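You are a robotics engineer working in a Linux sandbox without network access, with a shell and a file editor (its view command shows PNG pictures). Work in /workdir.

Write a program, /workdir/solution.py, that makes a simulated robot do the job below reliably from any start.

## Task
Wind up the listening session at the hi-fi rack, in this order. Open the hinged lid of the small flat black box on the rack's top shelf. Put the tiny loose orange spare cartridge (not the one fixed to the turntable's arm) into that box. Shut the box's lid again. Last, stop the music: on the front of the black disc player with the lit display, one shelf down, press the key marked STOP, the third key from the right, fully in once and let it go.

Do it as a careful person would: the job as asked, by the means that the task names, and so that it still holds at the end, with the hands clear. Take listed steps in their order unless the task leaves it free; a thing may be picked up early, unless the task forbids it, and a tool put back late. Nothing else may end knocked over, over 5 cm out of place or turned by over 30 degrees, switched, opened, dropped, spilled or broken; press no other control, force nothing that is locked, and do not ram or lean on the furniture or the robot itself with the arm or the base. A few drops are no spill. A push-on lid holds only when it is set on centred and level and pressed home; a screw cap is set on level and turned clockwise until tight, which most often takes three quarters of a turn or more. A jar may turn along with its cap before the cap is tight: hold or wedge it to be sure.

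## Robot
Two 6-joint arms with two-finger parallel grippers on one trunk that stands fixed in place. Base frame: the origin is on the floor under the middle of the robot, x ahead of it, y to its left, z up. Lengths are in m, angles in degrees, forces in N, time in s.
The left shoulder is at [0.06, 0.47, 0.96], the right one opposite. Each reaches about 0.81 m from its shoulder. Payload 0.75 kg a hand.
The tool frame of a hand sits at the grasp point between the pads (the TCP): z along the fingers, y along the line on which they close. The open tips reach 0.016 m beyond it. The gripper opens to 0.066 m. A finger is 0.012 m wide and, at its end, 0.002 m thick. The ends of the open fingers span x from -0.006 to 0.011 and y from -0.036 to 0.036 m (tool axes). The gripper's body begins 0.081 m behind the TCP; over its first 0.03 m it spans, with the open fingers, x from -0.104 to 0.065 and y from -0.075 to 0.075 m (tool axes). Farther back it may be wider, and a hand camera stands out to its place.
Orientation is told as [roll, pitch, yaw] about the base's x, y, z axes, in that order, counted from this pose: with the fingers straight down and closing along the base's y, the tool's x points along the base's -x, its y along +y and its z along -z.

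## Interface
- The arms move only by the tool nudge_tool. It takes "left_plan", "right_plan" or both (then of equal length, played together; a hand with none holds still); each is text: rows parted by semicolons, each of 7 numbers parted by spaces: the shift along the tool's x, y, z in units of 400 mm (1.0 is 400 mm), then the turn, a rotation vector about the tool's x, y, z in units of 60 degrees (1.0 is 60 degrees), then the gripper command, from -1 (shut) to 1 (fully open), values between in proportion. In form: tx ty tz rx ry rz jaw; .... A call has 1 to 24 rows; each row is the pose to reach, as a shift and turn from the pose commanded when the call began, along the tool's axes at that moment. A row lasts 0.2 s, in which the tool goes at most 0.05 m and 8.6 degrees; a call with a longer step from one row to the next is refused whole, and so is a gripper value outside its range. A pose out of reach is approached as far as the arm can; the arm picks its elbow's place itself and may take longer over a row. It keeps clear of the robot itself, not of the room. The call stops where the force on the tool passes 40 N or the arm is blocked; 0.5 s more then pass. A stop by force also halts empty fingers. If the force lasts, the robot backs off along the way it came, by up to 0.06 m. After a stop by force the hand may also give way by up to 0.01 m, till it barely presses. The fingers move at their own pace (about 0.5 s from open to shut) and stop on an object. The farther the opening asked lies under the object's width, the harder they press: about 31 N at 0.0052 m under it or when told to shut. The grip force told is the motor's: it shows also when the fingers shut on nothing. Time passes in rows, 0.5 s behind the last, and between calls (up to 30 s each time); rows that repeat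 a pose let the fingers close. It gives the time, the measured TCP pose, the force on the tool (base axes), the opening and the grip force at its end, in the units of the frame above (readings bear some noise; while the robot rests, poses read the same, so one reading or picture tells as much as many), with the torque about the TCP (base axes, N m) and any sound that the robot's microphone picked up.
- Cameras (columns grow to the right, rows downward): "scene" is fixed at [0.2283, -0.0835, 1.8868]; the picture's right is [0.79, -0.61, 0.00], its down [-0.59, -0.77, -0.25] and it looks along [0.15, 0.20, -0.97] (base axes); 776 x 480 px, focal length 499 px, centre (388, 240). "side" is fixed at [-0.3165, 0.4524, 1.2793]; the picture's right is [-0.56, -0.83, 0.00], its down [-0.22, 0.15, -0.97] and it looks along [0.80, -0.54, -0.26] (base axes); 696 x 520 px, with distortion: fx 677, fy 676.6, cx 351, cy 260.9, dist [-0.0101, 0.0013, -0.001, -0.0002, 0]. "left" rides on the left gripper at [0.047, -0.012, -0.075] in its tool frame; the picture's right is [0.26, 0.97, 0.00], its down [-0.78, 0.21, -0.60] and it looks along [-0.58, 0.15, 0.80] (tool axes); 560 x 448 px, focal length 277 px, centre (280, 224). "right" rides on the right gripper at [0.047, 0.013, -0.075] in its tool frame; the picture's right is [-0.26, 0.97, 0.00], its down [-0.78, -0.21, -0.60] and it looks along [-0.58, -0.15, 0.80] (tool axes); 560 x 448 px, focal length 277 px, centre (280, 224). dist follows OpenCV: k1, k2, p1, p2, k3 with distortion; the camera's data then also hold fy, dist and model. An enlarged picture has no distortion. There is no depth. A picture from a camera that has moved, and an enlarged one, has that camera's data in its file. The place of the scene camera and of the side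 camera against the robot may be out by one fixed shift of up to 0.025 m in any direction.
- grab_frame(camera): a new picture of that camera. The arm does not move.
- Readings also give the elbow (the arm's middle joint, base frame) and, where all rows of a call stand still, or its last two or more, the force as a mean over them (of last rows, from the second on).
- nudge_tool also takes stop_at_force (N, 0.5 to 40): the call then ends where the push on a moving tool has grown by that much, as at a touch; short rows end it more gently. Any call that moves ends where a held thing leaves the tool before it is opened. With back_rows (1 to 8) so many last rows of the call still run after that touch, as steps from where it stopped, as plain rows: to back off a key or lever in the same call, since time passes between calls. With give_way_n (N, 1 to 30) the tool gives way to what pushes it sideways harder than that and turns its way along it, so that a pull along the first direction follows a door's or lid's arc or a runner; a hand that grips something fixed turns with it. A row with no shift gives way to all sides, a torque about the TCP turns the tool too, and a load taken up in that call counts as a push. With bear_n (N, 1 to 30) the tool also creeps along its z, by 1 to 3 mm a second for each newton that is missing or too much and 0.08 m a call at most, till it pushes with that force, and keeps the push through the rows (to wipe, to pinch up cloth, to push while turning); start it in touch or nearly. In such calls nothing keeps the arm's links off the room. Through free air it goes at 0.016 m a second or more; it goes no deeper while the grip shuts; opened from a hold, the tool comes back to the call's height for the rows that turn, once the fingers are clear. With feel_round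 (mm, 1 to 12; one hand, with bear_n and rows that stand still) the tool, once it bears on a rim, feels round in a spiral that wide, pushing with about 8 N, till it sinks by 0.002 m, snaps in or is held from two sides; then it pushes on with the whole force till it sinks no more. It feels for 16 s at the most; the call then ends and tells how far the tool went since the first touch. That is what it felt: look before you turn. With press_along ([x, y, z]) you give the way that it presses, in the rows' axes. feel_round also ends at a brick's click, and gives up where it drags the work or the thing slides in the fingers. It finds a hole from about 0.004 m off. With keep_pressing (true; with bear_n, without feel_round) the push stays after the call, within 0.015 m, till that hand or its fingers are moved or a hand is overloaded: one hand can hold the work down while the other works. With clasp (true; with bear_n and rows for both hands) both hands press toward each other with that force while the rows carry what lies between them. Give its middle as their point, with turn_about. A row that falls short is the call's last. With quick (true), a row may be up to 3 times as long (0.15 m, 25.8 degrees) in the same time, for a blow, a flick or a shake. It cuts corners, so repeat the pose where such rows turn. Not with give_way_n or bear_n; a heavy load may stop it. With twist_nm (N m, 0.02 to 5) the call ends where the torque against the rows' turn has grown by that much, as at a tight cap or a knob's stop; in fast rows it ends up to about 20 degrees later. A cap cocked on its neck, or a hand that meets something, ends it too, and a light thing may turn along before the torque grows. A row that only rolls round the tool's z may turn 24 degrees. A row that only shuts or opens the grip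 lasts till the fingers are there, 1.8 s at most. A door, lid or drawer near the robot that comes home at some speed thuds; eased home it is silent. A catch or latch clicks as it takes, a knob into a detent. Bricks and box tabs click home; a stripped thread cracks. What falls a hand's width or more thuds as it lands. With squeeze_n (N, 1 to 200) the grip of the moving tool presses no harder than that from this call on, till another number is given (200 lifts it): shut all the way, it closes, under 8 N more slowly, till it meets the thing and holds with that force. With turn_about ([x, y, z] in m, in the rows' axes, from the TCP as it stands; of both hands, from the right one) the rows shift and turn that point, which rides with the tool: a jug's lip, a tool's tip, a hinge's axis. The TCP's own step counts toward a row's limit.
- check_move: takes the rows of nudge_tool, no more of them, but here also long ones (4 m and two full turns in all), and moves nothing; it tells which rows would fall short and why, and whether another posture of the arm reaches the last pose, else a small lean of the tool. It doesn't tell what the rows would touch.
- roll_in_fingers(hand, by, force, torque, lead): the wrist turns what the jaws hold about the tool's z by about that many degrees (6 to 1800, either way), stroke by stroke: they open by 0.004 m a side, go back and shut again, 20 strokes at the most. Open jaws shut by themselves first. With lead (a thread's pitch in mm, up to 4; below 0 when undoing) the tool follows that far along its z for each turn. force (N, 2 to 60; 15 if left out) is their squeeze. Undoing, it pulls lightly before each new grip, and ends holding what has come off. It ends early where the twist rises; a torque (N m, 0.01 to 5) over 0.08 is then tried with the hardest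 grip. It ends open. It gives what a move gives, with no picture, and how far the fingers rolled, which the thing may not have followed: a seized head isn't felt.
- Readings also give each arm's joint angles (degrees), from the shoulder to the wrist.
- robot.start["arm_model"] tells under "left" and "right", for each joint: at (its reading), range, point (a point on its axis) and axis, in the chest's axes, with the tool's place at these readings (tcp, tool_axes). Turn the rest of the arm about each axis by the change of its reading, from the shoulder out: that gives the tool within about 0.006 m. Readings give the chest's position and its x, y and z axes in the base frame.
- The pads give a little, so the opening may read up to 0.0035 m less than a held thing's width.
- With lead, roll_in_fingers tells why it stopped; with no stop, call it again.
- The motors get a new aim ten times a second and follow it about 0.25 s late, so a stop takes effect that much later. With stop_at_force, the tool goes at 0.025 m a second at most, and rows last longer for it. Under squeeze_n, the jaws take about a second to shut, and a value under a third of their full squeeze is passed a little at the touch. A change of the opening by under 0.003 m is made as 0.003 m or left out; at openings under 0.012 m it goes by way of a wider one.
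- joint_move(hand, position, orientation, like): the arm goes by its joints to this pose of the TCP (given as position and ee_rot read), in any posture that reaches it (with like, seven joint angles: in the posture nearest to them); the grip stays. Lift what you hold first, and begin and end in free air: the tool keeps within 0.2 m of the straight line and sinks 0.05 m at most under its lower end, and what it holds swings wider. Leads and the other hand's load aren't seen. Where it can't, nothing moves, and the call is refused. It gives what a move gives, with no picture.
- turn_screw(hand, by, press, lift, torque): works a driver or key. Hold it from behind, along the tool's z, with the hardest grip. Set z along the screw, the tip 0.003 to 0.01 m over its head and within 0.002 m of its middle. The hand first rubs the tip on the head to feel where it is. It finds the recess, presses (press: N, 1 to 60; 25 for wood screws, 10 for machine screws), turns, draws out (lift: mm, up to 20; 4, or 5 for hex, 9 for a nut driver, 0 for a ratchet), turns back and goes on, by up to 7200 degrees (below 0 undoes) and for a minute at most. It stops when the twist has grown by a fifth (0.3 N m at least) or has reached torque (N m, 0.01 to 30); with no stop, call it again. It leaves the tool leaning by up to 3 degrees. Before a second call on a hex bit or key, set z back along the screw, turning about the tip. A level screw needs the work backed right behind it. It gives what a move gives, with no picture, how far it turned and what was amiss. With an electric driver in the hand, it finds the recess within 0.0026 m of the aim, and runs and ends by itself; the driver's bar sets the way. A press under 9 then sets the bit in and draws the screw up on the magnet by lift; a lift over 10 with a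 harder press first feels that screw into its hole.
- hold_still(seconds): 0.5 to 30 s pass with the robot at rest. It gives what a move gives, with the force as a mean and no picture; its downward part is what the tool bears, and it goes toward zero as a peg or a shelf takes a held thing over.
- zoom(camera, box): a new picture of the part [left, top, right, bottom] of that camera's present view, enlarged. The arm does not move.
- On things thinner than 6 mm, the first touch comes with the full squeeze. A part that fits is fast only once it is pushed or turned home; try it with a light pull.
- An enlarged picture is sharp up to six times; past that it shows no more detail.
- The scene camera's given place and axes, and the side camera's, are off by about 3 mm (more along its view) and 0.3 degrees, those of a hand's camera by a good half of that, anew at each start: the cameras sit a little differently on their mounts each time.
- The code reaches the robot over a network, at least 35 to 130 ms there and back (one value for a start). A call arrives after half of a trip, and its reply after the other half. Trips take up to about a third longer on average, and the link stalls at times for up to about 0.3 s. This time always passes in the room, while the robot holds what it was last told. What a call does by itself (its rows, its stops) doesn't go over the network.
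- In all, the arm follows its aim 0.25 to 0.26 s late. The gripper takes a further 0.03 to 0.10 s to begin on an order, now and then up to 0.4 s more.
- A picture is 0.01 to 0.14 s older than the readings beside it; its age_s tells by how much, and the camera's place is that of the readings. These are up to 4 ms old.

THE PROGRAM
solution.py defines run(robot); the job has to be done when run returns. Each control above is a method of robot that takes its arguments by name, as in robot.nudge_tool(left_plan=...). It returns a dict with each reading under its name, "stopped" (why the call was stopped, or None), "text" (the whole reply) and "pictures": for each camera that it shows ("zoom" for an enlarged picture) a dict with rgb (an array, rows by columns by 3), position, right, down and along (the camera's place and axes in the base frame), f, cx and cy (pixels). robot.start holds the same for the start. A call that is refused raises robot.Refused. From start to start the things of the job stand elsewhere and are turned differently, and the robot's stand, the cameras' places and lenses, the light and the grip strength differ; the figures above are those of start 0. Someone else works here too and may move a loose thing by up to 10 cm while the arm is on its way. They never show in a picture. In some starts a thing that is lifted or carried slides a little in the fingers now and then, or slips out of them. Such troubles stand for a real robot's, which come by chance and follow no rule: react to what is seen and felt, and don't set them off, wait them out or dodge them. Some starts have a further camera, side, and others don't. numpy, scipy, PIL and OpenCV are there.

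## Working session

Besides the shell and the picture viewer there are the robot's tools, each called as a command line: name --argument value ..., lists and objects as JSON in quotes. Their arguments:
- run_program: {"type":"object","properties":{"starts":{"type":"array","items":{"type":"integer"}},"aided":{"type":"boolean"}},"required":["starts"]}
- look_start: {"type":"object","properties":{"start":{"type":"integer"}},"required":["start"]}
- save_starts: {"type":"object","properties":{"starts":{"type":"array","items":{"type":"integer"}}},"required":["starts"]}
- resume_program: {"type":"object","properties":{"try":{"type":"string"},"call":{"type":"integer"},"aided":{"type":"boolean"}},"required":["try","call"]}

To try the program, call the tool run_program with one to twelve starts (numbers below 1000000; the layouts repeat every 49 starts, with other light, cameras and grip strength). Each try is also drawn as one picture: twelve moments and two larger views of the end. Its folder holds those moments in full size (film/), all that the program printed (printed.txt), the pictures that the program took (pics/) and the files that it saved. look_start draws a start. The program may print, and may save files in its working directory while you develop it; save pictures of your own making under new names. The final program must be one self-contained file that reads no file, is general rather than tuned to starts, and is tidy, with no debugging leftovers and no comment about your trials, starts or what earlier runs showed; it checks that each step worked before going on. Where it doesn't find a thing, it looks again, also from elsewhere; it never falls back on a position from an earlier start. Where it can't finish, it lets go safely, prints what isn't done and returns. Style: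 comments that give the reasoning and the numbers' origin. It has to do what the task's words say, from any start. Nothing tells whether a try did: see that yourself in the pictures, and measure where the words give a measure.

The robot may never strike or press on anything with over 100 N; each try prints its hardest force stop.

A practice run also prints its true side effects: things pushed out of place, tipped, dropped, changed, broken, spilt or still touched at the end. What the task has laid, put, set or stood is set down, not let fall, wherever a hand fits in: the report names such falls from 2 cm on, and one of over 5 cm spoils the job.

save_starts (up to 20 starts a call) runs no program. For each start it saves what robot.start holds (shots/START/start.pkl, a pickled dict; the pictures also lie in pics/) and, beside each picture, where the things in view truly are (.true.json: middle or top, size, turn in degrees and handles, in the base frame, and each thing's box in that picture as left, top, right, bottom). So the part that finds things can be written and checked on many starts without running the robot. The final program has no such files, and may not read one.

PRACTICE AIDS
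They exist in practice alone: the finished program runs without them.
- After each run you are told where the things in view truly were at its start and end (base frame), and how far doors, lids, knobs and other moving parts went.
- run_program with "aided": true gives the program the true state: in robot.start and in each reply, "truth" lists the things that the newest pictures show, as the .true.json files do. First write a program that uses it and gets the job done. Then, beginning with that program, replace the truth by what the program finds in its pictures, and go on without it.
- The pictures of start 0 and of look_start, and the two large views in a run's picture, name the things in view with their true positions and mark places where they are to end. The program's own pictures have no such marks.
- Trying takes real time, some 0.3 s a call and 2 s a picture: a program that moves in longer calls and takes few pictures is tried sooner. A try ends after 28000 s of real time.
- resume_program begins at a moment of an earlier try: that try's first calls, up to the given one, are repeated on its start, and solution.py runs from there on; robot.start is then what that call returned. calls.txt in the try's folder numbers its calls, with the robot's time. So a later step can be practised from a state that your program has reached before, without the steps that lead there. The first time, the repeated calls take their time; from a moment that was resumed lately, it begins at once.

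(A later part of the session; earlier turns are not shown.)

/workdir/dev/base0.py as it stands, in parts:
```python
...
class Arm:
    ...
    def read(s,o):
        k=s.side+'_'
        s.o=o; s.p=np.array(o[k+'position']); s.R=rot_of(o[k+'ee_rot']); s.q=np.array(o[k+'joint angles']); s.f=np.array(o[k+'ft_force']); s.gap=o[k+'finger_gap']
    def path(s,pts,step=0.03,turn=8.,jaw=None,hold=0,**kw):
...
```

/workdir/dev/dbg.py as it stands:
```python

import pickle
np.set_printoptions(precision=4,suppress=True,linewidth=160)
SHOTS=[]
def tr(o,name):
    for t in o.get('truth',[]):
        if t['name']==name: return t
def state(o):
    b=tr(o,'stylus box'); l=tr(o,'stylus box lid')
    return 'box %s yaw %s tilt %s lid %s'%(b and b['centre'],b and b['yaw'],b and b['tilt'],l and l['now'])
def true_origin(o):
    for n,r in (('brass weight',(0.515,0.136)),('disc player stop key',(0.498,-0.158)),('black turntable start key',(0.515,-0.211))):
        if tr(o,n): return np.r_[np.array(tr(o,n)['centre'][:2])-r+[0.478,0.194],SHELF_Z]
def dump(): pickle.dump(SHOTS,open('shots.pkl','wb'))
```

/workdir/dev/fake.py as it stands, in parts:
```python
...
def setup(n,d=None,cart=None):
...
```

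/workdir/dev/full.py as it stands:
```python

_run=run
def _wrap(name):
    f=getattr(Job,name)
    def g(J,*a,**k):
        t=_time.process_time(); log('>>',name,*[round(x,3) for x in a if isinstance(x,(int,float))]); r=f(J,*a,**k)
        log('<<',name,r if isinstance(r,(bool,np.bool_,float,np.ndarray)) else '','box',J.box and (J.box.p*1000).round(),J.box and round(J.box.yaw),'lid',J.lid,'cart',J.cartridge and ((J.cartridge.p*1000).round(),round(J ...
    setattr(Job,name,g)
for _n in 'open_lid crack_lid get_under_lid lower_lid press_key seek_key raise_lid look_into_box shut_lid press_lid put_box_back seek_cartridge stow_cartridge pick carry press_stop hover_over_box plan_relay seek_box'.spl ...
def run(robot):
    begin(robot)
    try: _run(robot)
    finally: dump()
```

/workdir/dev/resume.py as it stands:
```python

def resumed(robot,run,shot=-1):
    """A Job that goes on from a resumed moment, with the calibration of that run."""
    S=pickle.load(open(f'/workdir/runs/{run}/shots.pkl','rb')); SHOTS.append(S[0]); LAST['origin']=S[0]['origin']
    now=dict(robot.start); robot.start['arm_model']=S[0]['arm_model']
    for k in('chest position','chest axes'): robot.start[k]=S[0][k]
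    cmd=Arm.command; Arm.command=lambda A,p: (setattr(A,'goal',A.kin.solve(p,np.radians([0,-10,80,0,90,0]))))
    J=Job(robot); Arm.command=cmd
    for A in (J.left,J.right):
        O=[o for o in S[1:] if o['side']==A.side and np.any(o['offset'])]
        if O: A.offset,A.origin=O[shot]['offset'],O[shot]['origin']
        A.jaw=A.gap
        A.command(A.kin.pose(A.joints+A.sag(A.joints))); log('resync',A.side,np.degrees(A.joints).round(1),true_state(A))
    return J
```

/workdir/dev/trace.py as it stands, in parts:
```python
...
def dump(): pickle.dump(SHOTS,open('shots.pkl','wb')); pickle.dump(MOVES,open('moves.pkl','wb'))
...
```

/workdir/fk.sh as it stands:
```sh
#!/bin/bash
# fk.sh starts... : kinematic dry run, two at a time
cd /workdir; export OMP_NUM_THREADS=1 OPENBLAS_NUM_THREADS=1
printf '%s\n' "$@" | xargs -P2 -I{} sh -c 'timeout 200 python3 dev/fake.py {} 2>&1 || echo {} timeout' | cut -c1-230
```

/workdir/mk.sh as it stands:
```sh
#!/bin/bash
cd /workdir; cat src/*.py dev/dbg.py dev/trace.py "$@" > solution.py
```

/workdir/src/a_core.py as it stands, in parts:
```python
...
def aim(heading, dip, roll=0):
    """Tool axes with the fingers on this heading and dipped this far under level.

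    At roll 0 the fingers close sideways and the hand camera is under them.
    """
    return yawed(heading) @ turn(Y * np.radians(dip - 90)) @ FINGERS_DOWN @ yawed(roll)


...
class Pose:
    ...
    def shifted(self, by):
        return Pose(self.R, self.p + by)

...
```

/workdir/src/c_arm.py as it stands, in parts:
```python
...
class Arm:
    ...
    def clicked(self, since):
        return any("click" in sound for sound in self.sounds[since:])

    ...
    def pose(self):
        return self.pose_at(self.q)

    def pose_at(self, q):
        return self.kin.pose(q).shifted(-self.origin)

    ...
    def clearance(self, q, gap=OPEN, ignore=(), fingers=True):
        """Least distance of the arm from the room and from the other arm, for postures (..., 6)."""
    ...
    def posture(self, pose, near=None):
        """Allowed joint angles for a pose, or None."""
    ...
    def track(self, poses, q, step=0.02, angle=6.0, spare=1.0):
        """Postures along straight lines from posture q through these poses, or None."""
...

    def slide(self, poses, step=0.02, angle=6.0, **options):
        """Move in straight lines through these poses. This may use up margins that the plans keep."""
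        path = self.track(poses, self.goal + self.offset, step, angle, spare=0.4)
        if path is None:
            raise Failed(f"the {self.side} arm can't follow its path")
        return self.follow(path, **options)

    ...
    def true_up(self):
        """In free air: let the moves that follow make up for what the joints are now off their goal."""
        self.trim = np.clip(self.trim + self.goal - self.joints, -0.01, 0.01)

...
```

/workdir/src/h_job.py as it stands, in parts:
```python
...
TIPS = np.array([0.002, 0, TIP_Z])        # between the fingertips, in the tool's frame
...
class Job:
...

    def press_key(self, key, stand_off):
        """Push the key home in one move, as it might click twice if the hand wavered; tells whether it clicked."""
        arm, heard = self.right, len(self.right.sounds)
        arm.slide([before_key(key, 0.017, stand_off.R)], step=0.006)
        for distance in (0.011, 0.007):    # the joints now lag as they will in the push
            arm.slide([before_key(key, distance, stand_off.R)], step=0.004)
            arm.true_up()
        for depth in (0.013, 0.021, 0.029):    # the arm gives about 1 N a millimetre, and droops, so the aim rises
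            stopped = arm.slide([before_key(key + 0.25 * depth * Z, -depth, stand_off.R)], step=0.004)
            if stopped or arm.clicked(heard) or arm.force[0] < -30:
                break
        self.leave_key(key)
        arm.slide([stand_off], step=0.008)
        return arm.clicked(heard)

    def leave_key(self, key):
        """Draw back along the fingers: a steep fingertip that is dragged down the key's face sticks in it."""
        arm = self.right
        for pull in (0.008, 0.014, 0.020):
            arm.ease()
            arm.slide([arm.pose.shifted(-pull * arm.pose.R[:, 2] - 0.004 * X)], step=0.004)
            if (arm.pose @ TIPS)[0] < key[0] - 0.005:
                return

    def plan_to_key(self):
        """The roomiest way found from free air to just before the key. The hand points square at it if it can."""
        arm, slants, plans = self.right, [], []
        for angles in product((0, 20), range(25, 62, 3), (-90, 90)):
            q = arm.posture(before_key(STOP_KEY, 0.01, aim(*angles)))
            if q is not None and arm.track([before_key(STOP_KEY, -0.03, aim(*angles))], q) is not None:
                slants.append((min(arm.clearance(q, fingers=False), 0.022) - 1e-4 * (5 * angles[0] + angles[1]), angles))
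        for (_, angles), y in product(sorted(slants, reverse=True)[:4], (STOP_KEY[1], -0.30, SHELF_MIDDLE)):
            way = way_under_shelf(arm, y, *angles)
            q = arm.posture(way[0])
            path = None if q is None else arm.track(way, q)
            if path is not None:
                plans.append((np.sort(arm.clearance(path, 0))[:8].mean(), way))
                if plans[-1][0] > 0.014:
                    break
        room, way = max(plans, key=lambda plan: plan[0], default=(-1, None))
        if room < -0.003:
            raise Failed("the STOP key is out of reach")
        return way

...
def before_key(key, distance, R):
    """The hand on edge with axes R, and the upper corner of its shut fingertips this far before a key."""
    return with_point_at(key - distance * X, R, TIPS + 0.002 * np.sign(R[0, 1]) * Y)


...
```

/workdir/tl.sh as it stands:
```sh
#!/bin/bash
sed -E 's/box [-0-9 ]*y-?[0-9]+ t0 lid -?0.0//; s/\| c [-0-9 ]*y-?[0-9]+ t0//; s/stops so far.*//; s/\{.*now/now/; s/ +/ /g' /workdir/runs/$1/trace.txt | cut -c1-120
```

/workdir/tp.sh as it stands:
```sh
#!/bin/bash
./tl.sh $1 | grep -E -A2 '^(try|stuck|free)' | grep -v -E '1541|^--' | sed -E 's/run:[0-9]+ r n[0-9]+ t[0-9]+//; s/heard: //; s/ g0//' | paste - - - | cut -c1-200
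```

resume_program --try "038_start5" --call 164 --aided true

```text
start 5: the program ran to its end; ended at 753 s after 290 calls; force stops 16, the hardest at 40 N; side effects: cd player stop is still touched; picture: runs/045_start5/film.png
truly, at the start (base frame, m): stylus box lid middle [0.388, 0.315, 0.916], turned to -0.0 degrees (shut 0.0, open 105.0); spare cartridge middle [0.307, -0.03, 0.893], turned -90.0 degrees; stylus box middle [0.389, 0.315, 0.899], turned -83.0 degrees; disc player stop key middle [0.348, -0.108, 0.701], slid to -0.0 (shut 0.0, open 0.002); brass weight middle [0.365, 0.186, 0.986], turned -90.0 degrees; fir cone middle [0.401, -0.728, 0.967], turned -96.0 degrees; black turntable start key middle [0.365, -0.161, 0.98], slid to -0.0 (shut 0.0, open 0.002); black turntable speed key middle [0.365, -0.121, 0.98], slid to -0.0 (shut 0.0, open 0.002); record middle [0.54, 0.054, 0.995], turned -90.0 degrees; black turntable platter middle [0.54, 0.054, 0.981], turned to -0.0 degrees (shut 0.0, open 360.0); fir cone middle [0.349, -0.855, 0.965], turned 76.0 degrees; black turntable cue lever middle [0.582, -0.176, 0.985], turned to -0.0 degrees (shut 0.0, open 50.0)
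truly, at the end (base frame, m): stylus box lid middle [0.397, 0.308, 0.916], turned to -0.0 degrees (shut 0.0, open 105.0); stylus box middle [0.398, 0.309, 0.899], turned -80.0 degrees; disc player stop key middle [0.348, -0.108, 0.701], slid to -0.0 (shut 0.0, open 0.002); disc player back key middle [0.348, -0.148, 0.701], slid to -0.0 (shut 0.0, open 0.002); fir cone middle [0.4, -0.09, 0.789], turned -88.0 degrees; disc player middle [0.525, 0.0, 0.698], turned -90.0 degrees; disc tray middle [0.441, 0.125, 0.726], slid to 0.0 (shut 0.0, open 0.15); black turntable speed key middle [0.365, -0.121, 0.98], slid to -0.0 (shut 0.0, open 0.002); black turntable start key middle [0.365, -0.161, 0.98], slid to -0.0 (shut 0.0, open 0.002); black turntable middle [0.527, 0.004, 0.952], turned -90.0 degrees; audio converter middle [0.475, -0.002, 0.439], turned -90.0 degrees; black turntable platter middle [0.54, 0.054, 0.981], turned to 0.0 degrees (shut 0.0, open 360.0); black turntable cue lever middle [0.582, -0.176, 0.985], turned to -0.0 degrees (shut 0.0, open 50.0); turntable lid middle [0.521, 0.004, 1.028], turned to -0.0 degrees (shut 0.0, open 75.0); record middle [0.54, 0.054, 0.995], turned -90.0 degrees; brass weight middle [0.365, 0.186, 0.986], turned -90.0 degrees
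truly, parts that move: stylus box lid turns from 0 (shut) to 105 (open) degrees: -0 at the start, -0 to -0 on the way, -0 at the end; disc player stop key slides from 0 (shut) to 2 (open) mm: -0 at the start, -0 to 2 on the way, -0 at the end; black turntable start key slides from 0 (shut) to 2 (open) mm: -0 at the start, -0 to -0 on the way, -0 at the end; black turntable speed key slides from 0 (shut) to 2 (open) mm: -0 at the start, -0 to -0 on the way, -0 at the end; black turntable platter turns from 0 (shut) to 360 (open) degrees: -0 at the start, -0 to -0 on the way, 0 at the end; black turntable cue lever turns from 0 (shut) to 50 (open) degrees: -0 at the start, -0 to -0 on the way, -0 at the end; disc player back key slides from 0 (shut) to 2 (open) mm: -0 at the start, -0 to -0 on the way, -0 at the end; disc player open key slides from 0 (shut) to 2 (open) mm: -0 at the start, -0 to -0 on the way, -0 at the end
(-20, 55, -90) [  18. -347. -186.] -15.0 0.002 1 STUCK
  freed by h-
(-20, 55, -90) [  18. -354. -186.] -14.0 0.002 1 
(-20, 55, -90) [  18. -351. -184.] -16.0 0.002 1 STUCK
  freed by h-
(-20, 55, -90) [  18. -351. -184.] -17.0 0.002 1 
(-20, 55, -90) [  18. -347. -185.] -15.0 0.002 1 STUCK
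  freed by h-
(-20, 55, -90) [  18. -356. -185.] -13.0 0.002 1 
(-20, 55, -90) [  18. -352. -181.] -16.0 0.002 1 STUCK
  freed by h-
(-20, 55, -90) [  18. -352. -181.] -16.0 0.002 1 
(-20, 55, -90) [  18. -349. -184.] -16.0 0.002 1 
(-20, 55, -90) [  18. -358. -183.] -14.0 0.002 1 
(-20, 55, -90) [  18. -354. -184.] -16.0 0.002 1 
(-20, 55, -90) [  18. -350. -181.] -16.0 0.002 1 STUCK
  freed by h-
(-20, 55, -90) [  18. -349. -183.] -16.0 0.002 1 
(-20, 55, -90) [  18. -348. -181.] -18.0 0.002 1 STUCK
  freed by h-
(-20, 55, -90) [  18. -353. -181.] -15.0 0.002 1 STUCK
  freed by h-
(-20, 55, -90) [  18. -352. -183.] -16.0 0.002 1 
(-20, 55, -90) [  18. -347. -182.] -16.0 0.002 1 STUCK
  freed by h-
(-20, 55, -90) [  18. -353. -182.] -16.0 0.002 1 
(-20, 55, -90) [  18. -356. -181.] -15.0 0.002 1 STUCK
  freed by h-
(-20, 55, -90) [  18. -349. -184.] -15.0 0.002 1 
(-20, 55, -90) [  18. -357. -184.] -15.0 0.002 1 
(-20, 55, -90) [  18. -350. -186.] -14.0 0.002 1 STUCK
  freed by h-
(-20, 55, -90) [  18. -350. -182.] -16.0 0.002 1 
(-20, 55, -90) [  18. -354. -184.] -17.0 0.002 1 STUCK
  freed by h-
(-20, 55, -90) [  18. -353. -184.] -16.0 0.002 1 STUCK
  freed by h-
(0, 58, -90) [  19. -348. -181.] -16.0 0.002 1 STUCK
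  never freed
```

```bash
cd /workdir && cat > dev/p8.py <<'E'

def trials(J,key0,ang,n,depth,rng,rise=0.25):
    A=J.right; R=aim(*ang); h,d,r=ang; out=[]; ok=True; fs=[]
    A.slide([before_key(key0,0.02,R)],step=0.006,angle=4,jaw=0)
    for i in range(n):
        off=rng.uniform(-1,1,3)*[0,4,3]; key=key0+off*1e-3; A.trim=np.zeros(6)
        A.slide([before_key(key,0.017,R),before_key(key,0.009,R)],step=0.005); A.true_up(); h0=len(A.sounds)
        A.slide([before_key(key+rise*depth*Z,-depth,R)],step=0.004); tip=(A.pose@TIPS*1000).round(); k=tr(A.reply,'disc player stop key'); fs.append(A.force[0]); k=k['now']*1000 if k else -1
        A.slide([before_key(key,0.005,R)],step=0.004); c=len(A.sounds)-h0
        st=(A.pose@TIPS)[0]>0.0155
        out.append('%.1f'%k+('' if c==1 else 'c%d'%c))
        if st:
            out[-1]+='S(%d,%d)'%(tip[1],tip[2])
            for name,a in MOVES_:
                try:
                    A.slide([before_key(key,0.004,aim(*a))],step=0.004,angle=4)
                    A.slide([before_key(key,0.006,aim(*a))],step=0.004)
                except Failed: continue
                if (A.pose@TIPS)[0]<0.015: out[-1]+=name; break
            else: out[-1]+='never'; ok=False; break
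    print(ang,depth,'f %.0f'%np.mean(fs),*out); return ok
MOVES_=(('h-20',(-20,55,-90)),('h-35',(-35,55,-90)),('h-45',(-45,55,-90)),('d66',(0,66,-90)))
def run(robot):
    try:
        J=resumed(robot,'038_start5'); rng=np.random.default_rng(1); key0=np.array([0.018,-0.3532,-0.183])
        for ang,depth in (((30,52,-60),.011),((15,55,-75),.011),((0,55,-75),.011),((0,55,-105),.011),((-30,52,-120),.011),((0,55,-90),.011)):
            try:
                if not trials(J,key0,ang,12,depth,rng): break
            except Failed as e: print(ang,e)
    finally: dump()
E
./mk.sh dev/resume.py dev/p8.py
```

```text
(no output)
```

resume_program --try "038_start5" --call 164 --aided true

```text
start 5: the program ran to its end; ended at 900 s after 315 calls; force stops 1, the hardest at 40 N; side effects: none; picture: runs/046_start5/film.png
truly, at the start (base frame, m): stylus box lid middle [0.388, 0.315, 0.916], turned to -0.0 degrees (shut 0.0, open 105.0); spare cartridge middle [0.307, -0.03, 0.893], turned -90.0 degrees; stylus box middle [0.389, 0.315, 0.899], turned -83.0 degrees; disc player stop key middle [0.348, -0.108, 0.701], slid to -0.0 (shut 0.0, open 0.002); brass weight middle [0.365, 0.186, 0.986], turned -90.0 degrees; fir cone middle [0.401, -0.728, 0.967], turned -96.0 degrees; black turntable start key middle [0.365, -0.161, 0.98], slid to -0.0 (shut 0.0, open 0.002); black turntable speed key middle [0.365, -0.121, 0.98], slid to -0.0 (shut 0.0, open 0.002); record middle [0.54, 0.054, 0.995], turned -90.0 degrees; black turntable platter middle [0.54, 0.054, 0.981], turned to -0.0 degrees (shut 0.0, open 360.0); fir cone middle [0.349, -0.855, 0.965], turned 76.0 degrees; black turntable cue lever middle [0.582, -0.176, 0.985], turned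 to -0.0 degrees (shut 0.0, open 50.0)
truly, at the end (base frame, m): stylus box lid middle [0.397, 0.308, 0.916], turned to -0.0 degrees (shut 0.0, open 105.0); stylus box middle [0.398, 0.309, 0.899], turned -80.0 degrees; disc player stop key middle [0.348, -0.108, 0.701], slid to -0.0 (shut 0.0, open 0.002); disc player back key middle [0.348, -0.148, 0.701], slid to -0.0 (shut 0.0, open 0.002); fir cone middle [0.4, -0.09, 0.789], turned -88.0 degrees; disc player middle [0.525, 0.0, 0.698], turned -90.0 degrees; disc tray middle [0.441, 0.125, 0.726], slid to 0.0 (shut 0.0, open 0.15); black turntable speed key middle [0.365, -0.121, 0.98], slid to -0.0 (shut 0.0, open 0.002); black turntable start key middle [0.365, -0.161, 0.98], slid to -0.0 (shut 0.0, open 0.002); black turntable middle [0.527, 0.004, 0.952], turned -90.0 degrees; audio converter middle [0.475, -0.002, 0.439], turned -90.0 degrees; black turntable cue lever middle [0.582, -0.176, 0.985], turned to -0.0 degrees (shut 0.0, open 50.0); black turntable platter middle [0.54, 0.054, 0.981], turned to 0.0 degrees (shut 0.0, open 360.0); brass weight middle [0.365, 0.186, 0.986], turned -90.0 degrees; turntable lid middle [0.521, 0.004, 1.028], turned to -0.0 degrees (shut 0.0, open 75.0); record middle [0.54, 0.054, 0.995], turned -90.0 degrees
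truly, parts that move: stylus box lid turns from 0 (shut) to 105 (open) degrees: -0 at the start, -0 to -0 on the way, -0 at the end; disc player stop key slides from 0 (shut) to 2 (open) mm: -0 at the start, -0 to 2 on the way, -0 at the end; black turntable start key slides from 0 (shut) to 2 (open) mm: -0 at the start, -0 to -0 on the way, -0 at the end; black turntable speed key slides from 0 (shut) to 2 (open) mm: -0 at the start, -0 to -0 on the way, -0 at the end; black turntable platter turns from 0 (shut) to 360 (open) degrees: -0 at the start, -0 to -0 on the way, 0 at the end; black turntable cue lever turns from 0 (shut) to 50 (open) degrees: -0 at the start, -0 to -0 on the way, -0 at the end; disc player back key slides from 0 (shut) to 2 (open) mm: -0 at the start, -0 to -0 on the way, -0 at the end; disc player open key slides from 0 (shut) to 2 (open) mm: -0 at the start, -0 to -0 on the way, -0 at the end
(30, 52, -60) 0.011 f -13 2.0S(-348,-188)h-35 2.0 2.0 2.0 2.0 2.0 2.0 2.0 1.9S(-354,-182)h-35 2.0 2.0 2.0
(15, 55, -75) 0.011 f -14 2.0S(-353,-185)h-35 2.0 2.0 2.0S(-352,-183)h-35 2.0 2.0 2.0 2.0 2.0 2.0 2.0 2.0
(0, 55, -75) 0.011 f -14 2.0 2.0 2.0S(-350,-184)h-35 2.0 2.0 2.0S(-351,-185)h-35 2.0 2.0 2.0S(-350,-185)h-35 2.0 2.0 2.0
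(0, 55, -105) 0.011 f -15 2.0 2.0 2.0 2.0S(-351,-184)h-35 2.0 2.0 2.0 2.0S(-355,-185)h-35 2.0 2.0 2.0S(-352,-187)h-35 2.0
(-30, 52, -120) 0.011 f -13 2.0S(-349,-186)h-35 2.0S(-352,-185)h-35 2.0 2.0 2.0S(-355,-185)h-35 2.0S(-352,-179)h-35 2.0 2.0 2.0S(-347,-182)h-35 2.0 2.0S(-350,-186)h-45 2.0S(-348,-185)h-35
(0, 55, -90) 0.011 f -13 2.0S(-353,-186)h-35 2.0 2.0 2.0S(-350,-183)h-35 2.0 2.0 2.0S(-357,-185)h-35 2.0 2.0 2.0S(-349,-185)h-35 2.0S(-350,-186)h-35 2.0
```

```bash
cd /workdir && python3 - <<'E'
s=open('dev/p8.py').read()
s=s.replace("rng,rise=0.25):","rng,rise=0.25,pause=True):")
s=s.replace("""        A.slide([before_key(key+rise*depth*Z,-depth,R)],step=0.004); tip""","""        A.slide([before_key(key+rise*depth*Z,-depth,R)]+([] if pause else [before_key(key,0.005,R)]),step=0.004); tip""")
s=s.replace("('h-20',(-20,55,-90)),","")
s=s[:s.index("        for ang,depth in")]+"""        for depth,rise,pause in ((.005,.25,True),(.007,.25,True),(.011,.25,False),(.011,-.3,True),(.011,.7,True)):
            print(rise,pause,end=' ')
            if not trials(J,key0-rise*depth*Z*.3,(0,55,-90),16,depth,rng,rise,pause): break
    finally: dump()
"""
open('dev/p8.py','w').write(s)
E
./mk.sh dev/resume.py dev/p8.py
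```

```text
(no output)
```

resume_program --try "038_start5" --call 164 --aided true

```text
start 5: the program ran to its end; ended at 880 s after 301 calls; force stops 12, the hardest at 40 N; side effects: none; picture: runs/047_start5/film.png
truly, at the start (base frame, m): stylus box lid middle [0.388, 0.315, 0.916], turned to -0.0 degrees (shut 0.0, open 105.0); spare cartridge middle [0.307, -0.03, 0.893], turned -90.0 degrees; stylus box middle [0.389, 0.315, 0.899], turned -83.0 degrees; disc player stop key middle [0.348, -0.108, 0.701], slid to -0.0 (shut 0.0, open 0.002); brass weight middle [0.365, 0.186, 0.986], turned -90.0 degrees; fir cone middle [0.401, -0.728, 0.967], turned -96.0 degrees; black turntable start key middle [0.365, -0.161, 0.98], slid to -0.0 (shut 0.0, open 0.002); black turntable speed key middle [0.365, -0.121, 0.98], slid to -0.0 (shut 0.0, open 0.002); record middle [0.54, 0.054, 0.995], turned -90.0 degrees; black turntable platter middle [0.54, 0.054, 0.981], turned to -0.0 degrees (shut 0.0, open 360.0); fir cone middle [0.349, -0.855, 0.965], turned 76.0 degrees; black turntable cue lever middle [0.582, -0.176, 0.985], turned to -0.0 degrees (shut 0.0, open 50.0)
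truly, at the end (base frame, m): stylus box lid middle [0.397, 0.308, 0.916], turned to -0.0 degrees (shut 0.0, open 105.0); stylus box middle [0.398, 0.309, 0.899], turned -80.0 degrees; disc player stop key middle [0.348, -0.108, 0.701], slid to -0.0 (shut 0.0, open 0.002); disc player back key middle [0.348, -0.148, 0.701], slid to -0.0 (shut 0.0, open 0.002); fir cone middle [0.4, -0.09, 0.789], turned -88.0 degrees; disc player middle [0.525, 0.0, 0.698], turned -90.0 degrees; disc tray middle [0.441, 0.125, 0.726], slid to 0.0 (shut 0.0, open 0.15); black turntable speed key middle [0.365, -0.121, 0.98], slid to -0.0 (shut 0.0, open 0.002); black turntable start key middle [0.365, -0.161, 0.98], slid to -0.0 (shut 0.0, open 0.002); audio converter middle [0.475, -0.002, 0.439], turned -90.0 degrees; black turntable middle [0.527, 0.004, 0.952], turned -90.0 degrees; brass weight middle [0.365, 0.186, 0.986], turned -90.0 degrees; black turntable platter middle [0.54, 0.054, 0.981], turned to 0.0 degrees (shut 0.0, open 360.0); black turntable cue lever middle [0.582, -0.176, 0.985], turned to -0.0 degrees (shut 0.0, open 50.0); turntable lid middle [0.521, 0.004, 1.028], turned to -0.0 degrees (shut 0.0, open 75.0); record middle [0.54, 0.054, 0.995], turned -90.0 degrees
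truly, parts that move: stylus box lid turns from 0 (shut) to 105 (open) degrees: -0 at the start, -0 to -0 on the way, -0 at the end; disc player stop key slides from 0 (shut) to 2 (open) mm: -0 at the start, -0 to 2 on the way, -0 at the end; black turntable start key slides from 0 (shut) to 2 (open) mm: -0 at the start, -0 to -0 on the way, -0 at the end; black turntable speed key slides from 0 (shut) to 2 (open) mm: -0 at the start, -0 to -0 on the way, -0 at the end; black turntable platter turns from 0 (shut) to 360 (open) degrees: -0 at the start, -0 to -0 on the way, 0 at the end; black turntable cue lever turns from 0 (shut) to 50 (open) degrees: -0 at the start, -0 to -0 on the way, -0 at the end; disc player back key slides from 0 (shut) to 2 (open) mm: -0 at the start, -0 to -0 on the way, -0 at the end; disc player open key slides from 0 (shut) to 2 (open) mm: -0 at the start, -0 to -0 on the way, -0 at the end
0.25 True (0, 55, -90) 0.005 f -8 1.4 1.7 1.4 2.0 1.3 1.3 1.3 2.0 1.7 2.0 1.9 1.9 1.6 1.5 2.0 1.7
0.25 True (0, 55, -90) 0.007 f -9 2.0 2.0 2.0 2.0S(-350,-185)h-35 2.0 2.0 2.0 2.0 2.0 2.0S(-352,-182)h-35 2.0 2.0S(-350,-187)h-35 2.0 2.0S(-354,-185)h-35 1.7S(-358,-187)h-35 1.8
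0.25 False (0, 55, -90) 0.011 f 7 -0.0 -0.0 -0.0S(-353,-184)h-35 -0.0 -0.0 -0.0 -0.0 -0.0S(-352,-185)h-35 -0.0 -0.0 -0.0S(-356,-186)h-35 -0.0 -0.0 -0.0 -0.0 -0.0
-0.3 True (0, 55, -90) 0.011 f -16 2.0S(-351,-188)h-35 2.0 2.0S(-350,-188)h-35 2.0S(-353,-185)h-35 2.0S(-355,-188)h-35 2.0S(-351,-183)h-35 2.0S(-348,-185)h-35 2.0S(-355,-184)h-35 2.0S(-346,-184)h-35 2.0S(-348,-186)h-35 2.0 2.0S(-348,-188)h-35 2.0 2.0 2.0S(-352,-184)h-35 2.0S(-347,-185)h-35
0.7 True (0, 55, -90) 0.011 f -9 2.0 2.0 2.0 2.0 2.0S(-352,-184)h-35 2.0 2.0 2.0 2.0 2.0 2.0 2.0 2.0 2.0 2.0 2.0
```

```bash
cd /workdir && python3 - <<'E'
s=open('dev/p8.py').read()
s=s.replace("""A.slide([before_key(key+rise*depth*Z,-depth,R)]+([] if pause else [before_key(key,0.005,R)]),step=0.004); tip""","""A.slide([before_key(key,0.001,R),before_key(key+rise*depth*Z,-depth,R)],step=0.004); tip""")
s=s.replace("A.slide([before_key(key,0.005,R)],step=0.004); c=","A.slide([before_key(key+rise*depth*Z*(0.7 if pause else 0),0.005,R)],step=0.004); zs.append(tip[2]-key[2]*1000); c=").replace("fs=[]","fs=[]; zs=[]").replace("'f %.0f'%np.mean(fs)","'f %.0f z %.1f+-%.1f'%(np.mean(fs),np.mean(zs),np.std(zs))")
s=s[:s.index("        for depth,rise,pause in")]+"""        for depth,rise,pause in ((.011,.7,True),(.011,1.0,True),(.014,1.0,True),(.014,1.0,False)):
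            print(rise,pause,end=' ')
            if not trials(J,key0,(0,55,-90),20,depth,rng,rise,pause): break
    finally: dump()
"""
s=s.replace("-0.3532,-0.183]","-0.3532,-0.184]")
open('dev/p8.py','w').write(s)
E
./mk.sh dev/resume.py dev/p8.py
```

```text
(no output)
```

resume_program --try "038_start5" --call 164 --aided true

```text
start 5: the program ran to its end; ended at 1143 s after 416 calls; force stops 40, the hardest at 42 N; side effects: none; picture: runs/048_start5/film.png
truly, at the start (base frame, m): stylus box lid middle [0.388, 0.315, 0.916], turned to -0.0 degrees (shut 0.0, open 105.0); spare cartridge middle [0.307, -0.03, 0.893], turned -90.0 degrees; stylus box middle [0.389, 0.315, 0.899], turned -83.0 degrees; disc player stop key middle [0.348, -0.108, 0.701], slid to -0.0 (shut 0.0, open 0.002); brass weight middle [0.365, 0.186, 0.986], turned -90.0 degrees; fir cone middle [0.401, -0.728, 0.967], turned -96.0 degrees; black turntable start key middle [0.365, -0.161, 0.98], slid to -0.0 (shut 0.0, open 0.002); black turntable speed key middle [0.365, -0.121, 0.98], slid to -0.0 (shut 0.0, open 0.002); record middle [0.54, 0.054, 0.995], turned -90.0 degrees; black turntable platter middle [0.54, 0.054, 0.981], turned to -0.0 degrees (shut 0.0, open 360.0); fir cone middle [0.349, -0.855, 0.965], turned 76.0 degrees; black turntable cue lever middle [0.582, -0.176, 0.985], turned to -0.0 degrees (shut 0.0, open 50.0)
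truly, at the end (base frame, m): stylus box lid middle [0.397, 0.308, 0.916], turned to -0.0 degrees (shut 0.0, open 105.0); stylus box middle [0.398, 0.309, 0.899], turned -80.0 degrees; disc player stop key middle [0.348, -0.108, 0.701], slid to -0.0 (shut 0.0, open 0.002); disc player back key middle [0.348, -0.148, 0.701], slid to -0.0 (shut 0.0, open 0.002); disc player next key middle [0.348, -0.184, 0.701], slid to -0.0 (shut 0.0, open 0.002); fir cone middle [0.4, -0.09, 0.789], turned -88.0 degrees; disc player middle [0.525, 0.0, 0.698], turned -90.0 degrees; disc tray middle [0.441, 0.125, 0.726], slid to 0.0 (shut 0.0, open 0.15); black turntable speed key middle [0.365, -0.121, 0.98], slid to -0.0 (shut 0.0, open 0.002); black turntable start key middle [0.365, -0.161, 0.98], slid to -0.0 (shut 0.0, open 0.002); audio converter middle [0.475, -0.002, 0.439], turned -90.0 degrees; black turntable middle [0.527, 0.004, 0.952], turned -90.0 degrees; black turntable platter middle [0.54, 0.054, 0.981], turned to 0.0 degrees (shut 0.0, open 360.0); brass weight middle [0.365, 0.186, 0.986], turned -90.0 degrees; black turntable cue lever middle [0.582, -0.176, 0.985], turned to -0.0 degrees (shut 0.0, open 50.0); turntable lid middle [0.521, 0.004, 1.028], turned to -0.0 degrees (shut 0.0, open 75.0)
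truly, parts that move: stylus box lid turns from 0 (shut) to 105 (open) degrees: -0 at the start, -0 to -0 on the way, -0 at the end; disc player stop key slides from 0 (shut) to 2 (open) mm: -0 at the start, -0 to 2 on the way, -0 at the end; black turntable start key slides from 0 (shut) to 2 (open) mm: -0 at the start, -0 to -0 on the way, -0 at the end; black turntable speed key slides from 0 (shut) to 2 (open) mm: -0 at the start, -0 to -0 on the way, -0 at the end; black turntable platter turns from 0 (shut) to 360 (open) degrees: -0 at the start, -0 to -0 on the way, 0 at the end; black turntable cue lever turns from 0 (shut) to 50 (open) degrees: -0 at the start, -0 to -0 on the way, -0 at the end; disc player back key slides from 0 (shut) to 2 (open) mm: -0 at the start, -0 to -0 on the way, -0 at the end; disc player open key slides from 0 (shut) to 2 (open) mm: -0 at the start, -0 to -0 on the way, -0 at the end
0.7 True (0, 55, -90) 0.011 f -8 z 1.1+-0.5 2.0S(-348,-185)h-35 2.0S(-355,-183)h-35 2.0S(-354,-183)h-35 2.0S(-351,-182)h-35 2.0S(-350,-184)h-35 2.0S(-356,-184)h-35 2.0S(-356,-182)h-35 2.0S(-352,-179)h-35 2.0S(-351,-183)h-35 2.0S(-357,-180)h-35 2.0S(-357,-183)h-35 2.0S(-351,-180)h-35 2.0S(-352,-183)h-35 2.0S(-351,-180)h-35 2.0S(-356,-181)h-35 2.0S(-353,-182)h-35 2.0S(-351,-181)h-35 2.0S(-357,-182)h-35 2.0S(-357,-181)h-35 2.0S(-349,-183)h-35
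1.0 True (0, 55, -90) 0.011 f -6 z 2.2+-1.2 2.0S(-359,-182)h-35 2.0S(-350,-181)h-35 2.0S(-352,-179)h-35 2.0S(-356,-181)h-35 1.7S(-354,-182)h-35 2.0 2.0S(-351,-182)h-35 2.0S(-350,-183)h-35 1.4S(-359,-182)h-35 1.4S(-354,-184)h-35 2.0S(-356,-183)h-35 1.4S(-354,-182)h-35 2.0S(-352,-181)h-35 1.9S(-352,-182)h-35 2.0 2.0S(-354,-185)h-35 2.0S(-355,-183)h-35 2.0S(-355,-180)h-35 1.4S(-357,-184)h-35 2.0S(-351,-183)h-35
1.0 True (0, 55, -90) 0.014 f -7 z 2.2+-1.6 2.0S(-352,-181)h-35 2.0S(-354,-182)h-35 2.0S(-355,-184)h-35 2.0 2.0S(-352,-181)h-35 2.0S(-351,-179)h-35 2.0S(-354,-185)h-35 2.0S(-356,-185)h-35 2.0S(-351,-183)h-35 2.0S(-353,-182)h-35 2.0S(-353,-183)h-35 2.0 2.0S(-356,-186)h-35 2.0S(-354,-181)h-35 2.0S(-351,-181)h-35 2.0S(-355,-181)h-35 2.0 1.5S(-354,-185)h-35 2.0S(-353,-185)h-35 2.0S(-348,-182)h-35
1.0 False (0, 55, -90) 0.014 f -8 z 2.1+-1.3 2.0S(-354,-185)h-35 2.0 2.0S(-357,-181)h-35 2.0S(-350,-181)h-35 2.0S(-352,-185)h-35 2.0S(-355,-182)h-35 2.0S(-355,-181)h-35 2.0 2.0 2.0S(-352,-186)h-35 2.0S(-349,-181)h-35 2.0S(-353,-181)h-35 2.0 2.0 2.0 2.0 2.0 2.0 2.0 2.0S(-350,-185)h-35
```

```bash
cd /workdir && ./tl.sh 048_start5 | sed -n '4,28p;400,440p' | sed -E 's/run:[0-9]+ r//; s/heard: //; s/ g0//' | cut -c1-80; for r in 046 047 048; do ./tl.sh ${r}_start5 | grep -E 'STOP' | cut -d' ' -f1 | sort | uniq -c; done; grep -n 'A.slide' solution.py
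```

```text
 n5 t348 tip 7 -349 -188 h0 d55 f -4 -7 6 | 
 n8 t350 tip 19 -348 -185 h0 d55 f -7 0 -2 | KEY 2.0 click
 n6 t352 tip 17 -348 -185 h0 d54 f 19 22 -20 | 
 n10 t354 tip 13 -349 -186 h-35 d54 f -4 -13 6 | 
 n2 t355 tip 9 -351 -188 h-36 d54 f 4 10 -6 | 
 n9 t358 tip 6 -356 -191 h0 d55 f -1 -2 0 | 
 n8 t360 tip 19 -355 -183 h0 d56 f -9 -2 -5 | KEY 2.0 click
 n6 t362 tip 17 -355 -182 h0 d54 f 20 22 -22 | 
 n10 t364 tip 14 -353 -181 h-34 d55 f -5 -9 6 | 
 n2 t365 tip 11 -353 -182 h-35 d55 f 6 9 -7 | 
 n9 t368 tip 6 -356 -190 h0 d55 f -3 -4 2 | 
 n8 t370 tip 20 -354 -183 h0 d55 f -6 0 -6 | KEY 2.0 click
 n6 t372 tip 17 -354 -183 h0 d55 f 21 18 -23 | 
 n10 t374 tip 13 -351 -179 h-34 d55 f -4 -10 6 | 
 n2 t375 tip 10 -354 -181 h-35 d54 f 4 10 -8 | 
 n9 t378 tip 6 -353 -190 h0 d55 f -3 -5 2 | 
 n8 t380 tip 20 -351 -182 h0 d55 f -6 -1 -8 | KEY 2.0 click
 n6 t382 tip 17 -351 -183 h0 d55 f 22 21 -24 | 
 n10 t384 tip 13 -347 -179 h-34 d55 f -5 -13 6 | 
 n2 t385 tip 10 -350 -180 h-35 d55 f 5 11 -8 | 
 n9 t388 tip 6 -352 -191 h0 d55 f -3 -5 4 | 
 n8 t390 tip 19 -350 -184 h0 d55 f -7 3 -4 | KEY 2.0 click
 n6 t392 tip 17 -351 -183 h0 d54 f 21 18 -26 | 
 n10 t394 tip 14 -349 -181 h-34 d55 f -4 -12 6 | 
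 n2 t395 tip 10 -351 -182 h-35 d54 f 4 11 -8 | 
      1 run:1561
     12 run:1561
     40 run:1561
1537:    A.slide([before_key(key0,0.02,R)],step=0.006,angle=4,jaw=0)
1540:        A.slide([before_key(key,0.017,R),before_key(key,0.009,R)],step=0.005); A.true_up(); h0=len(A.sounds)
1541:        A.slide([before_key(key,0.001,R),before_key(key+rise*depth*Z,-depth,R)],step=0.004); tip=(A.pose@TIPS*1000).round(); k=tr(A.reply,'disc player stop key'); fs.append(A.force[0]); k=k['now']*1000 if k else -1
1542:        A.slide([before_key(key+rise*depth*Z*(0.7 if pause else 0),0.005,R)],step=0.004); zs.append(tip[2]-key[2]*1000); c=len(A.sounds)-h0
1549:                    A.slide([before_key(key,0.004,aim(*a))],step=0.004,angle=4)
1550:                    A.slide([before_key(key,0.006,aim(*a))],step=0.004)
```

```bash
cd /workdir && for r in 045 046 047 048; do echo $r; ./tl.sh ${r}_start5 | grep -E 'click|KEY|leant' | sed -E 's/^([a-z]+:[0-9]+).*\|/\1/; s/KEY [0-9.]+/KEY/; s/up to.*//' | sort | uniq -c; done; cat > /tmp/v.py <<'E'
import sys; sys.path.insert(0,'/workdir/dev'); sys.path.insert(0,'/workdir')
from fake import *
for n in (5,18,7,9,0,6):
    G,f,S,O=setup(n); J=G['Job'](f); A=J.right; A.origin=J.left.origin=O; aim=G['aim']; bk=G['before_key']; K=G['STOP_KEY']
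    print(n,O); way=J.plan_to_key(); q=A.track(way,A.posture(way[0]))[-1]; z=way[-1].R[:,2]; print(np.degrees(np.arctan2(z[1],z[0])),np.degrees(np.arcsin(-z[2])),way[-1].R[:,1].round(2))
    for h in (-20,-35,-45,-55,-65):
        row=[]
        for d in (25,35,45,50,55,60,65):
            p=A.track([bk(K,0.003,way[-1].R),bk(K,0.003,aim(h,d,-90))],q,spare=.4)
            pts=bk(K,0,aim(h,d,-90))@G['SHUT_FINGERS']
            row.append('   -    ' if p is None else '%3d/%-4.1f'%(A.clearance(p,fingers=False).min()*1000,(pts[:,0].max()-K[0])*1000))
        print('h%3d'%h,*row)
E
./mk.sh dev/full.py; python3 /tmp/v.py
```

```text
045
      1 run:1556 KEY 
      2 run:1556 KEY heard: click
     37 run:1556 KEY heard: click 
      1 run:1556 KEY heard: click hardest press of base, trunk or arm so
      2 run:1556 the right wrist leant on something, 
046
      1 run:1561 KEY STOP stopped in row 7 (right hand): the force on the 
      8 run:1561 KEY heard: click
     63 run:1561 KEY heard: click 
047
     33 run:1561 KEY heard: click
     31 run:1561 KEY heard: click 
     16 run:1561 heard: click
048
      6 run:1561 KEY heard: click
     74 run:1561 KEY heard: click 
5 [0.328 0.244 0.886]
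0.0 55.000000000000014 [-0.82  0.   -0.57]
h-20 -58/2.4  -41/2.4  -13/2.4    4/2.4    6/2.4   -1/2.4   -7/8.2 
h-35 -41/4.0  -25/4.0   -1/4.0    2/4.0   -4/7.6  -10/12.6 -16/17.6
h-45    -     -16/4.9  -10/6.4  -15/10.5 -21/14.6 -21/18.9 -24/23.2
h-55    -        -     -24/14.5 -28/17.8 -25/21.2 -28/24.7 -30/28.2
h-65    -        -     -25/22.2 -31/24.6 -37/27.1 -39/29.7 -31/32.3
18 [0.328 0.144 0.886]
0.0 55.000000000000014 [-0.82  0.   -0.57]
h-20 -58/2.4  -41/2.4  -13/2.4    4/2.4    6/2.4   -1/2.4   -7/8.2 
h-35 -38/4.0  -25/4.0   -1/4.0    2/4.0   -4/7.6  -10/12.6 -16/17.6
h-45 -26/4.9  -16/4.9  -10/6.4  -15/10.5 -21/14.6 -21/18.9 -24/23.2
h-55 -28/5.7  -24/8.4  -24/14.5 -28/17.8 -25/21.2 -28/24.7 -30/28.2
h-65 -43/13.7 -27/17.7 -25/22.2 -31/24.6 -36/27.1 -39/29.7 -31/32.3
7 [0.378 0.094 0.886]
0.0 46.000000000000014 [-0.72  0.   -0.69]
h-20 -11/2.4    0/2.4   16/2.4   13/2.4    6/2.4   -1/2.4   -7/8.2 
h-35   0/4.0   10/4.0    6/4.0    2/4.0   -4/7.6  -10/12.6 -16/17.6
h-45  -6/4.9   -7/4.9  -10/6.4  -15/10.5 -21/14.6 -21/18.9 -24/23.2
h-55 -28/5.7  -24/8.4  -24/14.5 -28/17.8 -25/21.2 -28/24.7 -30/28.2
h-65 -43/13.7 -27/17.7 -25/22.2 -31/24.6 -36/27.1 -39/29.7 -32/32.3
9 [0.428 0.144 0.886]
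0.0 28.00000000000001 [-0.47  0.   -0.88]
h-20  28/2.4   26/2.4   17/2.4   13/2.4    6/2.4   -1/2.4   -7/8.2 
h-35  14/4.0   10/4.0    6/4.0    2/4.0   -4/7.6  -10/12.6 -16/17.6
h-45  -6/4.9   -7/4.9  -10/6.4  -15/10.5 -21/14.6 -21/18.9 -24/23.2
h-55    -     -24/8.4  -24/14.5 -28/17.8 -25/21.2 -28/24.7 -30/28.2
h-65    -     -27/17.7 -25/22.2 -31/24.6 -36/27.1 -39/29.7 -33/32.3
0 [0.478 0.194 0.886]
0.0 24.999999999999996 [-0.42  0.   -0.91]
h-20  38/2.4   26/2.4   17/2.4   13/2.4    6/2.4   -1/2.4   -7/8.2 
h-35    -      10/4.0    6/4.0    2/4.0   -4/7.6  -10/12.6 -16/17.6
h-45    -        -     -10/6.4  -15/10.5 -21/14.6 -21/18.9 -24/23.2
h-55    -        -        -     -28/17.8 -25/21.2 -28/24.7 -30/28.2
h-65    -        -        -        -        -     -39/29.7 -33/32.3
6 [0.528 0.244 0.886]
0.0 24.999999999999996 [-0.42  0.   -0.91]
h-20    -      26/2.4   17/2.4   13/2.4    6/2.4   -1/2.4   -7/8.2 
h-35    -        -        -        -        -        -        -    
h-45    -        -        -        -        -        -        -    
h-55    -        -        -        -        -        -        -    
h-65    -        -        -        -        -        -        -    
```

```bash
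cd /workdir && python3 - <<'E'
p='src/h_job.py'; s=open(p).read()
a=s.index("    def press_key("); b=s.index("    def plan_to_key(")
s=s[:a]+'''    def press_key(self, key, stand_off):
        """Push the key home in one move, as it might click twice if the hand wavered; tells whether it clicked."""
        arm, heard = self.right, len(self.right.sounds)

        def at(depth, R=stand_off.R):    # the arm droops as it pushes, so the aim rises
            return before_key(key + 0.35 * depth * Z, -depth, R)

        arm.slide([at(-0.017)], step=0.006)
        for depth in (-0.011, -0.007):    # the joints now lag as they will in the push
            arm.slide([at(depth)], step=0.004)
            arm.true_up()
        for depth in (0.011, 0.018, 0.026):    # the arm gives 1 to 2 N a millimetre, the key takes some 3 N
            if arm.slide([at(depth)], step=0.004) or arm.clicked(heard) or arm.force[0] < -30:
                break
        # A steep fingertip can catch in the key's face, and a hard pull would shake the player.
        # Swinging the hand about the tip lays the finger's root on the panel, which eases the tip out.
        home = (arm.pose @ TIPS)[0]
        for R in (stand_off.R, aim(-35, 55, -90), aim(-45, 55, -90)):
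            if arm.reaches([at(-0.005, R)]):
                arm.slide([at(-0.005, R)], step=0.004, angle=4)
            if (arm.pose @ TIPS)[0] < home - 0.0045:
                break
        arm.slide([at(-0.010, R), stand_off], step=0.008, angle=4)
        return arm.clicked(heard)

'''+s[b:]
s=s.replace("product((0, 20), range(25, 62, 3), (-90, 90))","product((0, 20), range(25, 62, 3), (-90,))")
open(p,'w').write(s)
p='src/c_arm.py'; s=open(p).read()
s=s.replace('''    def slide(self''','''    def reaches(self, poses):
        return self.track(poses, self.goal + self.offset, spare=0.5) is not None

    def slide(self''')
open(p,'w').write(s)
E
cat > /tmp/v.py <<'E'
import sys; sys.path.insert(0,'/workdir/dev'); sys.path.insert(0,'/workdir')
from fake import *
G,f,S,O=setup(0); aim=G['aim']; bk=G['before_key']; K=G['STOP_KEY']
from itertools import product
for dx in (-.15,-.1,-.05,0,.05,.1):
  for dy in (-.15,-.1,-.05,0,.05,.1,.15):
    J=G['Job'](f); A=J.right; A.origin=J.left.origin=np.array([.478+dx,.194+dy,.886]); sl=[]
    for ang in product((0,20,-20),range(25,62,3),(-90,90)):
        q=A.posture(bk(K,.01,aim(*ang)))
        if q is not None and A.track([bk(K,-.03,aim(*ang))],q) is not None: sl.append((min(A.clearance(q,fingers=False),.022)-1e-4*(5*abs(ang[0])+ang[1]),ang))
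    print(max(sl)[1] if sl else None,'%d'%(max(sl)[0]*1000) if sl else '',end=' | ')
  print(dx)
E
./mk.sh dev/full.py; python3 /tmp/v.py
```

```text
(0, 55, -90) 6 | (0, 55, -90) 6 | (0, 55, -90) 6 | (0, 55, -90) 6 | (0, 55, -90) 6 | (0, 55, -90) 6 | (0, 55, -90) 6 | -0.15
(0, 46, -90) 12 | (0, 46, 90) 12 | (0, 46, 90) 12 | (0, 46, 90) 12 | (0, 46, -90) 12 | (0, 46, 90) 12 | (0, 46, 90) 12 | -0.1
(0, 28, 90) 19 | (0, 28, 90) 19 | (0, 28, 90) 19 | (0, 31, 90) 18 | (0, 31, 90) 18 | (0, 31, 90) 18 | (0, 34, 90) 18 | -0.05
(0, 25, 90) 19 | (0, 25, 90) 19 | (0, 25, 90) 19 | (0, 25, 90) 19 | (0, 25, 90) 19 | (0, 28, 90) 19 | (20, 25, -90) 9 | 0
(0, 25, 90) 19 | (0, 25, 90) 19 | (0, 25, 90) 19 | (0, 25, 90) 19 | (0, 25, 90) 19 | (20, 25, -90) 9 | None  | 0.05
(0, 25, 90) 19 | (0, 25, 90) 19 | (0, 25, 90) 19 | (0, 25, 90) 19 | (20, 25, -90) 9 | None  | None  | 0.1
```

```bash
cd /workdir && python3 - <<'E'
p='src/h_job.py'; s=open(p).read()
s=s.replace("range(25, 62, 3), (-90,))","range(25, 62, 3), (-90, 90))")
s=s.replace("""        home = (arm.pose @ TIPS)[0]
        for R in (stand_off.R, aim(-35, 55, -90), aim(-45, 55, -90)):""","""        home, side = (arm.pose @ TIPS)[0], np.sign(stand_off.R[0, 1])
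        for R in (stand_off.R, aim(35 * side, 55, 90 * side), aim(45 * side, 55, 90 * side)):""")
s=s.replace("""        arm.slide([at(-0.010, R), stand_off], step=0.008, angle=4)
""","""        arm.slide([arm.pose_at(arm.goal + arm.offset).shifted(-0.005 * X), stand_off], step=0.008, angle=4)
""")
open(p,'w').write(s)
E
./mk.sh dev/full.py; ./fk.sh 5 7 0 6
```

```text
7 [-0.1 -0.1] cart -0.27 0 rows 1186 room 8 seek_key:1330 l h-23 d36 ->y0.08 h-30 Done. 13s
5 [-0.15  0.05] cart -0.27 0 rows 1150 room -1 thread:1257 l h0 d45 ->y0.08 h-20 Done. 19s
0 [0. 0.] cart -0.32 -73 rows 1186 room 10 carry:1225 l h-48 d20 ->y0.08 h-20 Done. 13s
6 [0.05 0.05] cart -0.31 91 rows 1174 room 16 stroke:946 l h-7 d45 ->y0.08 h-19 Done. 11s
```

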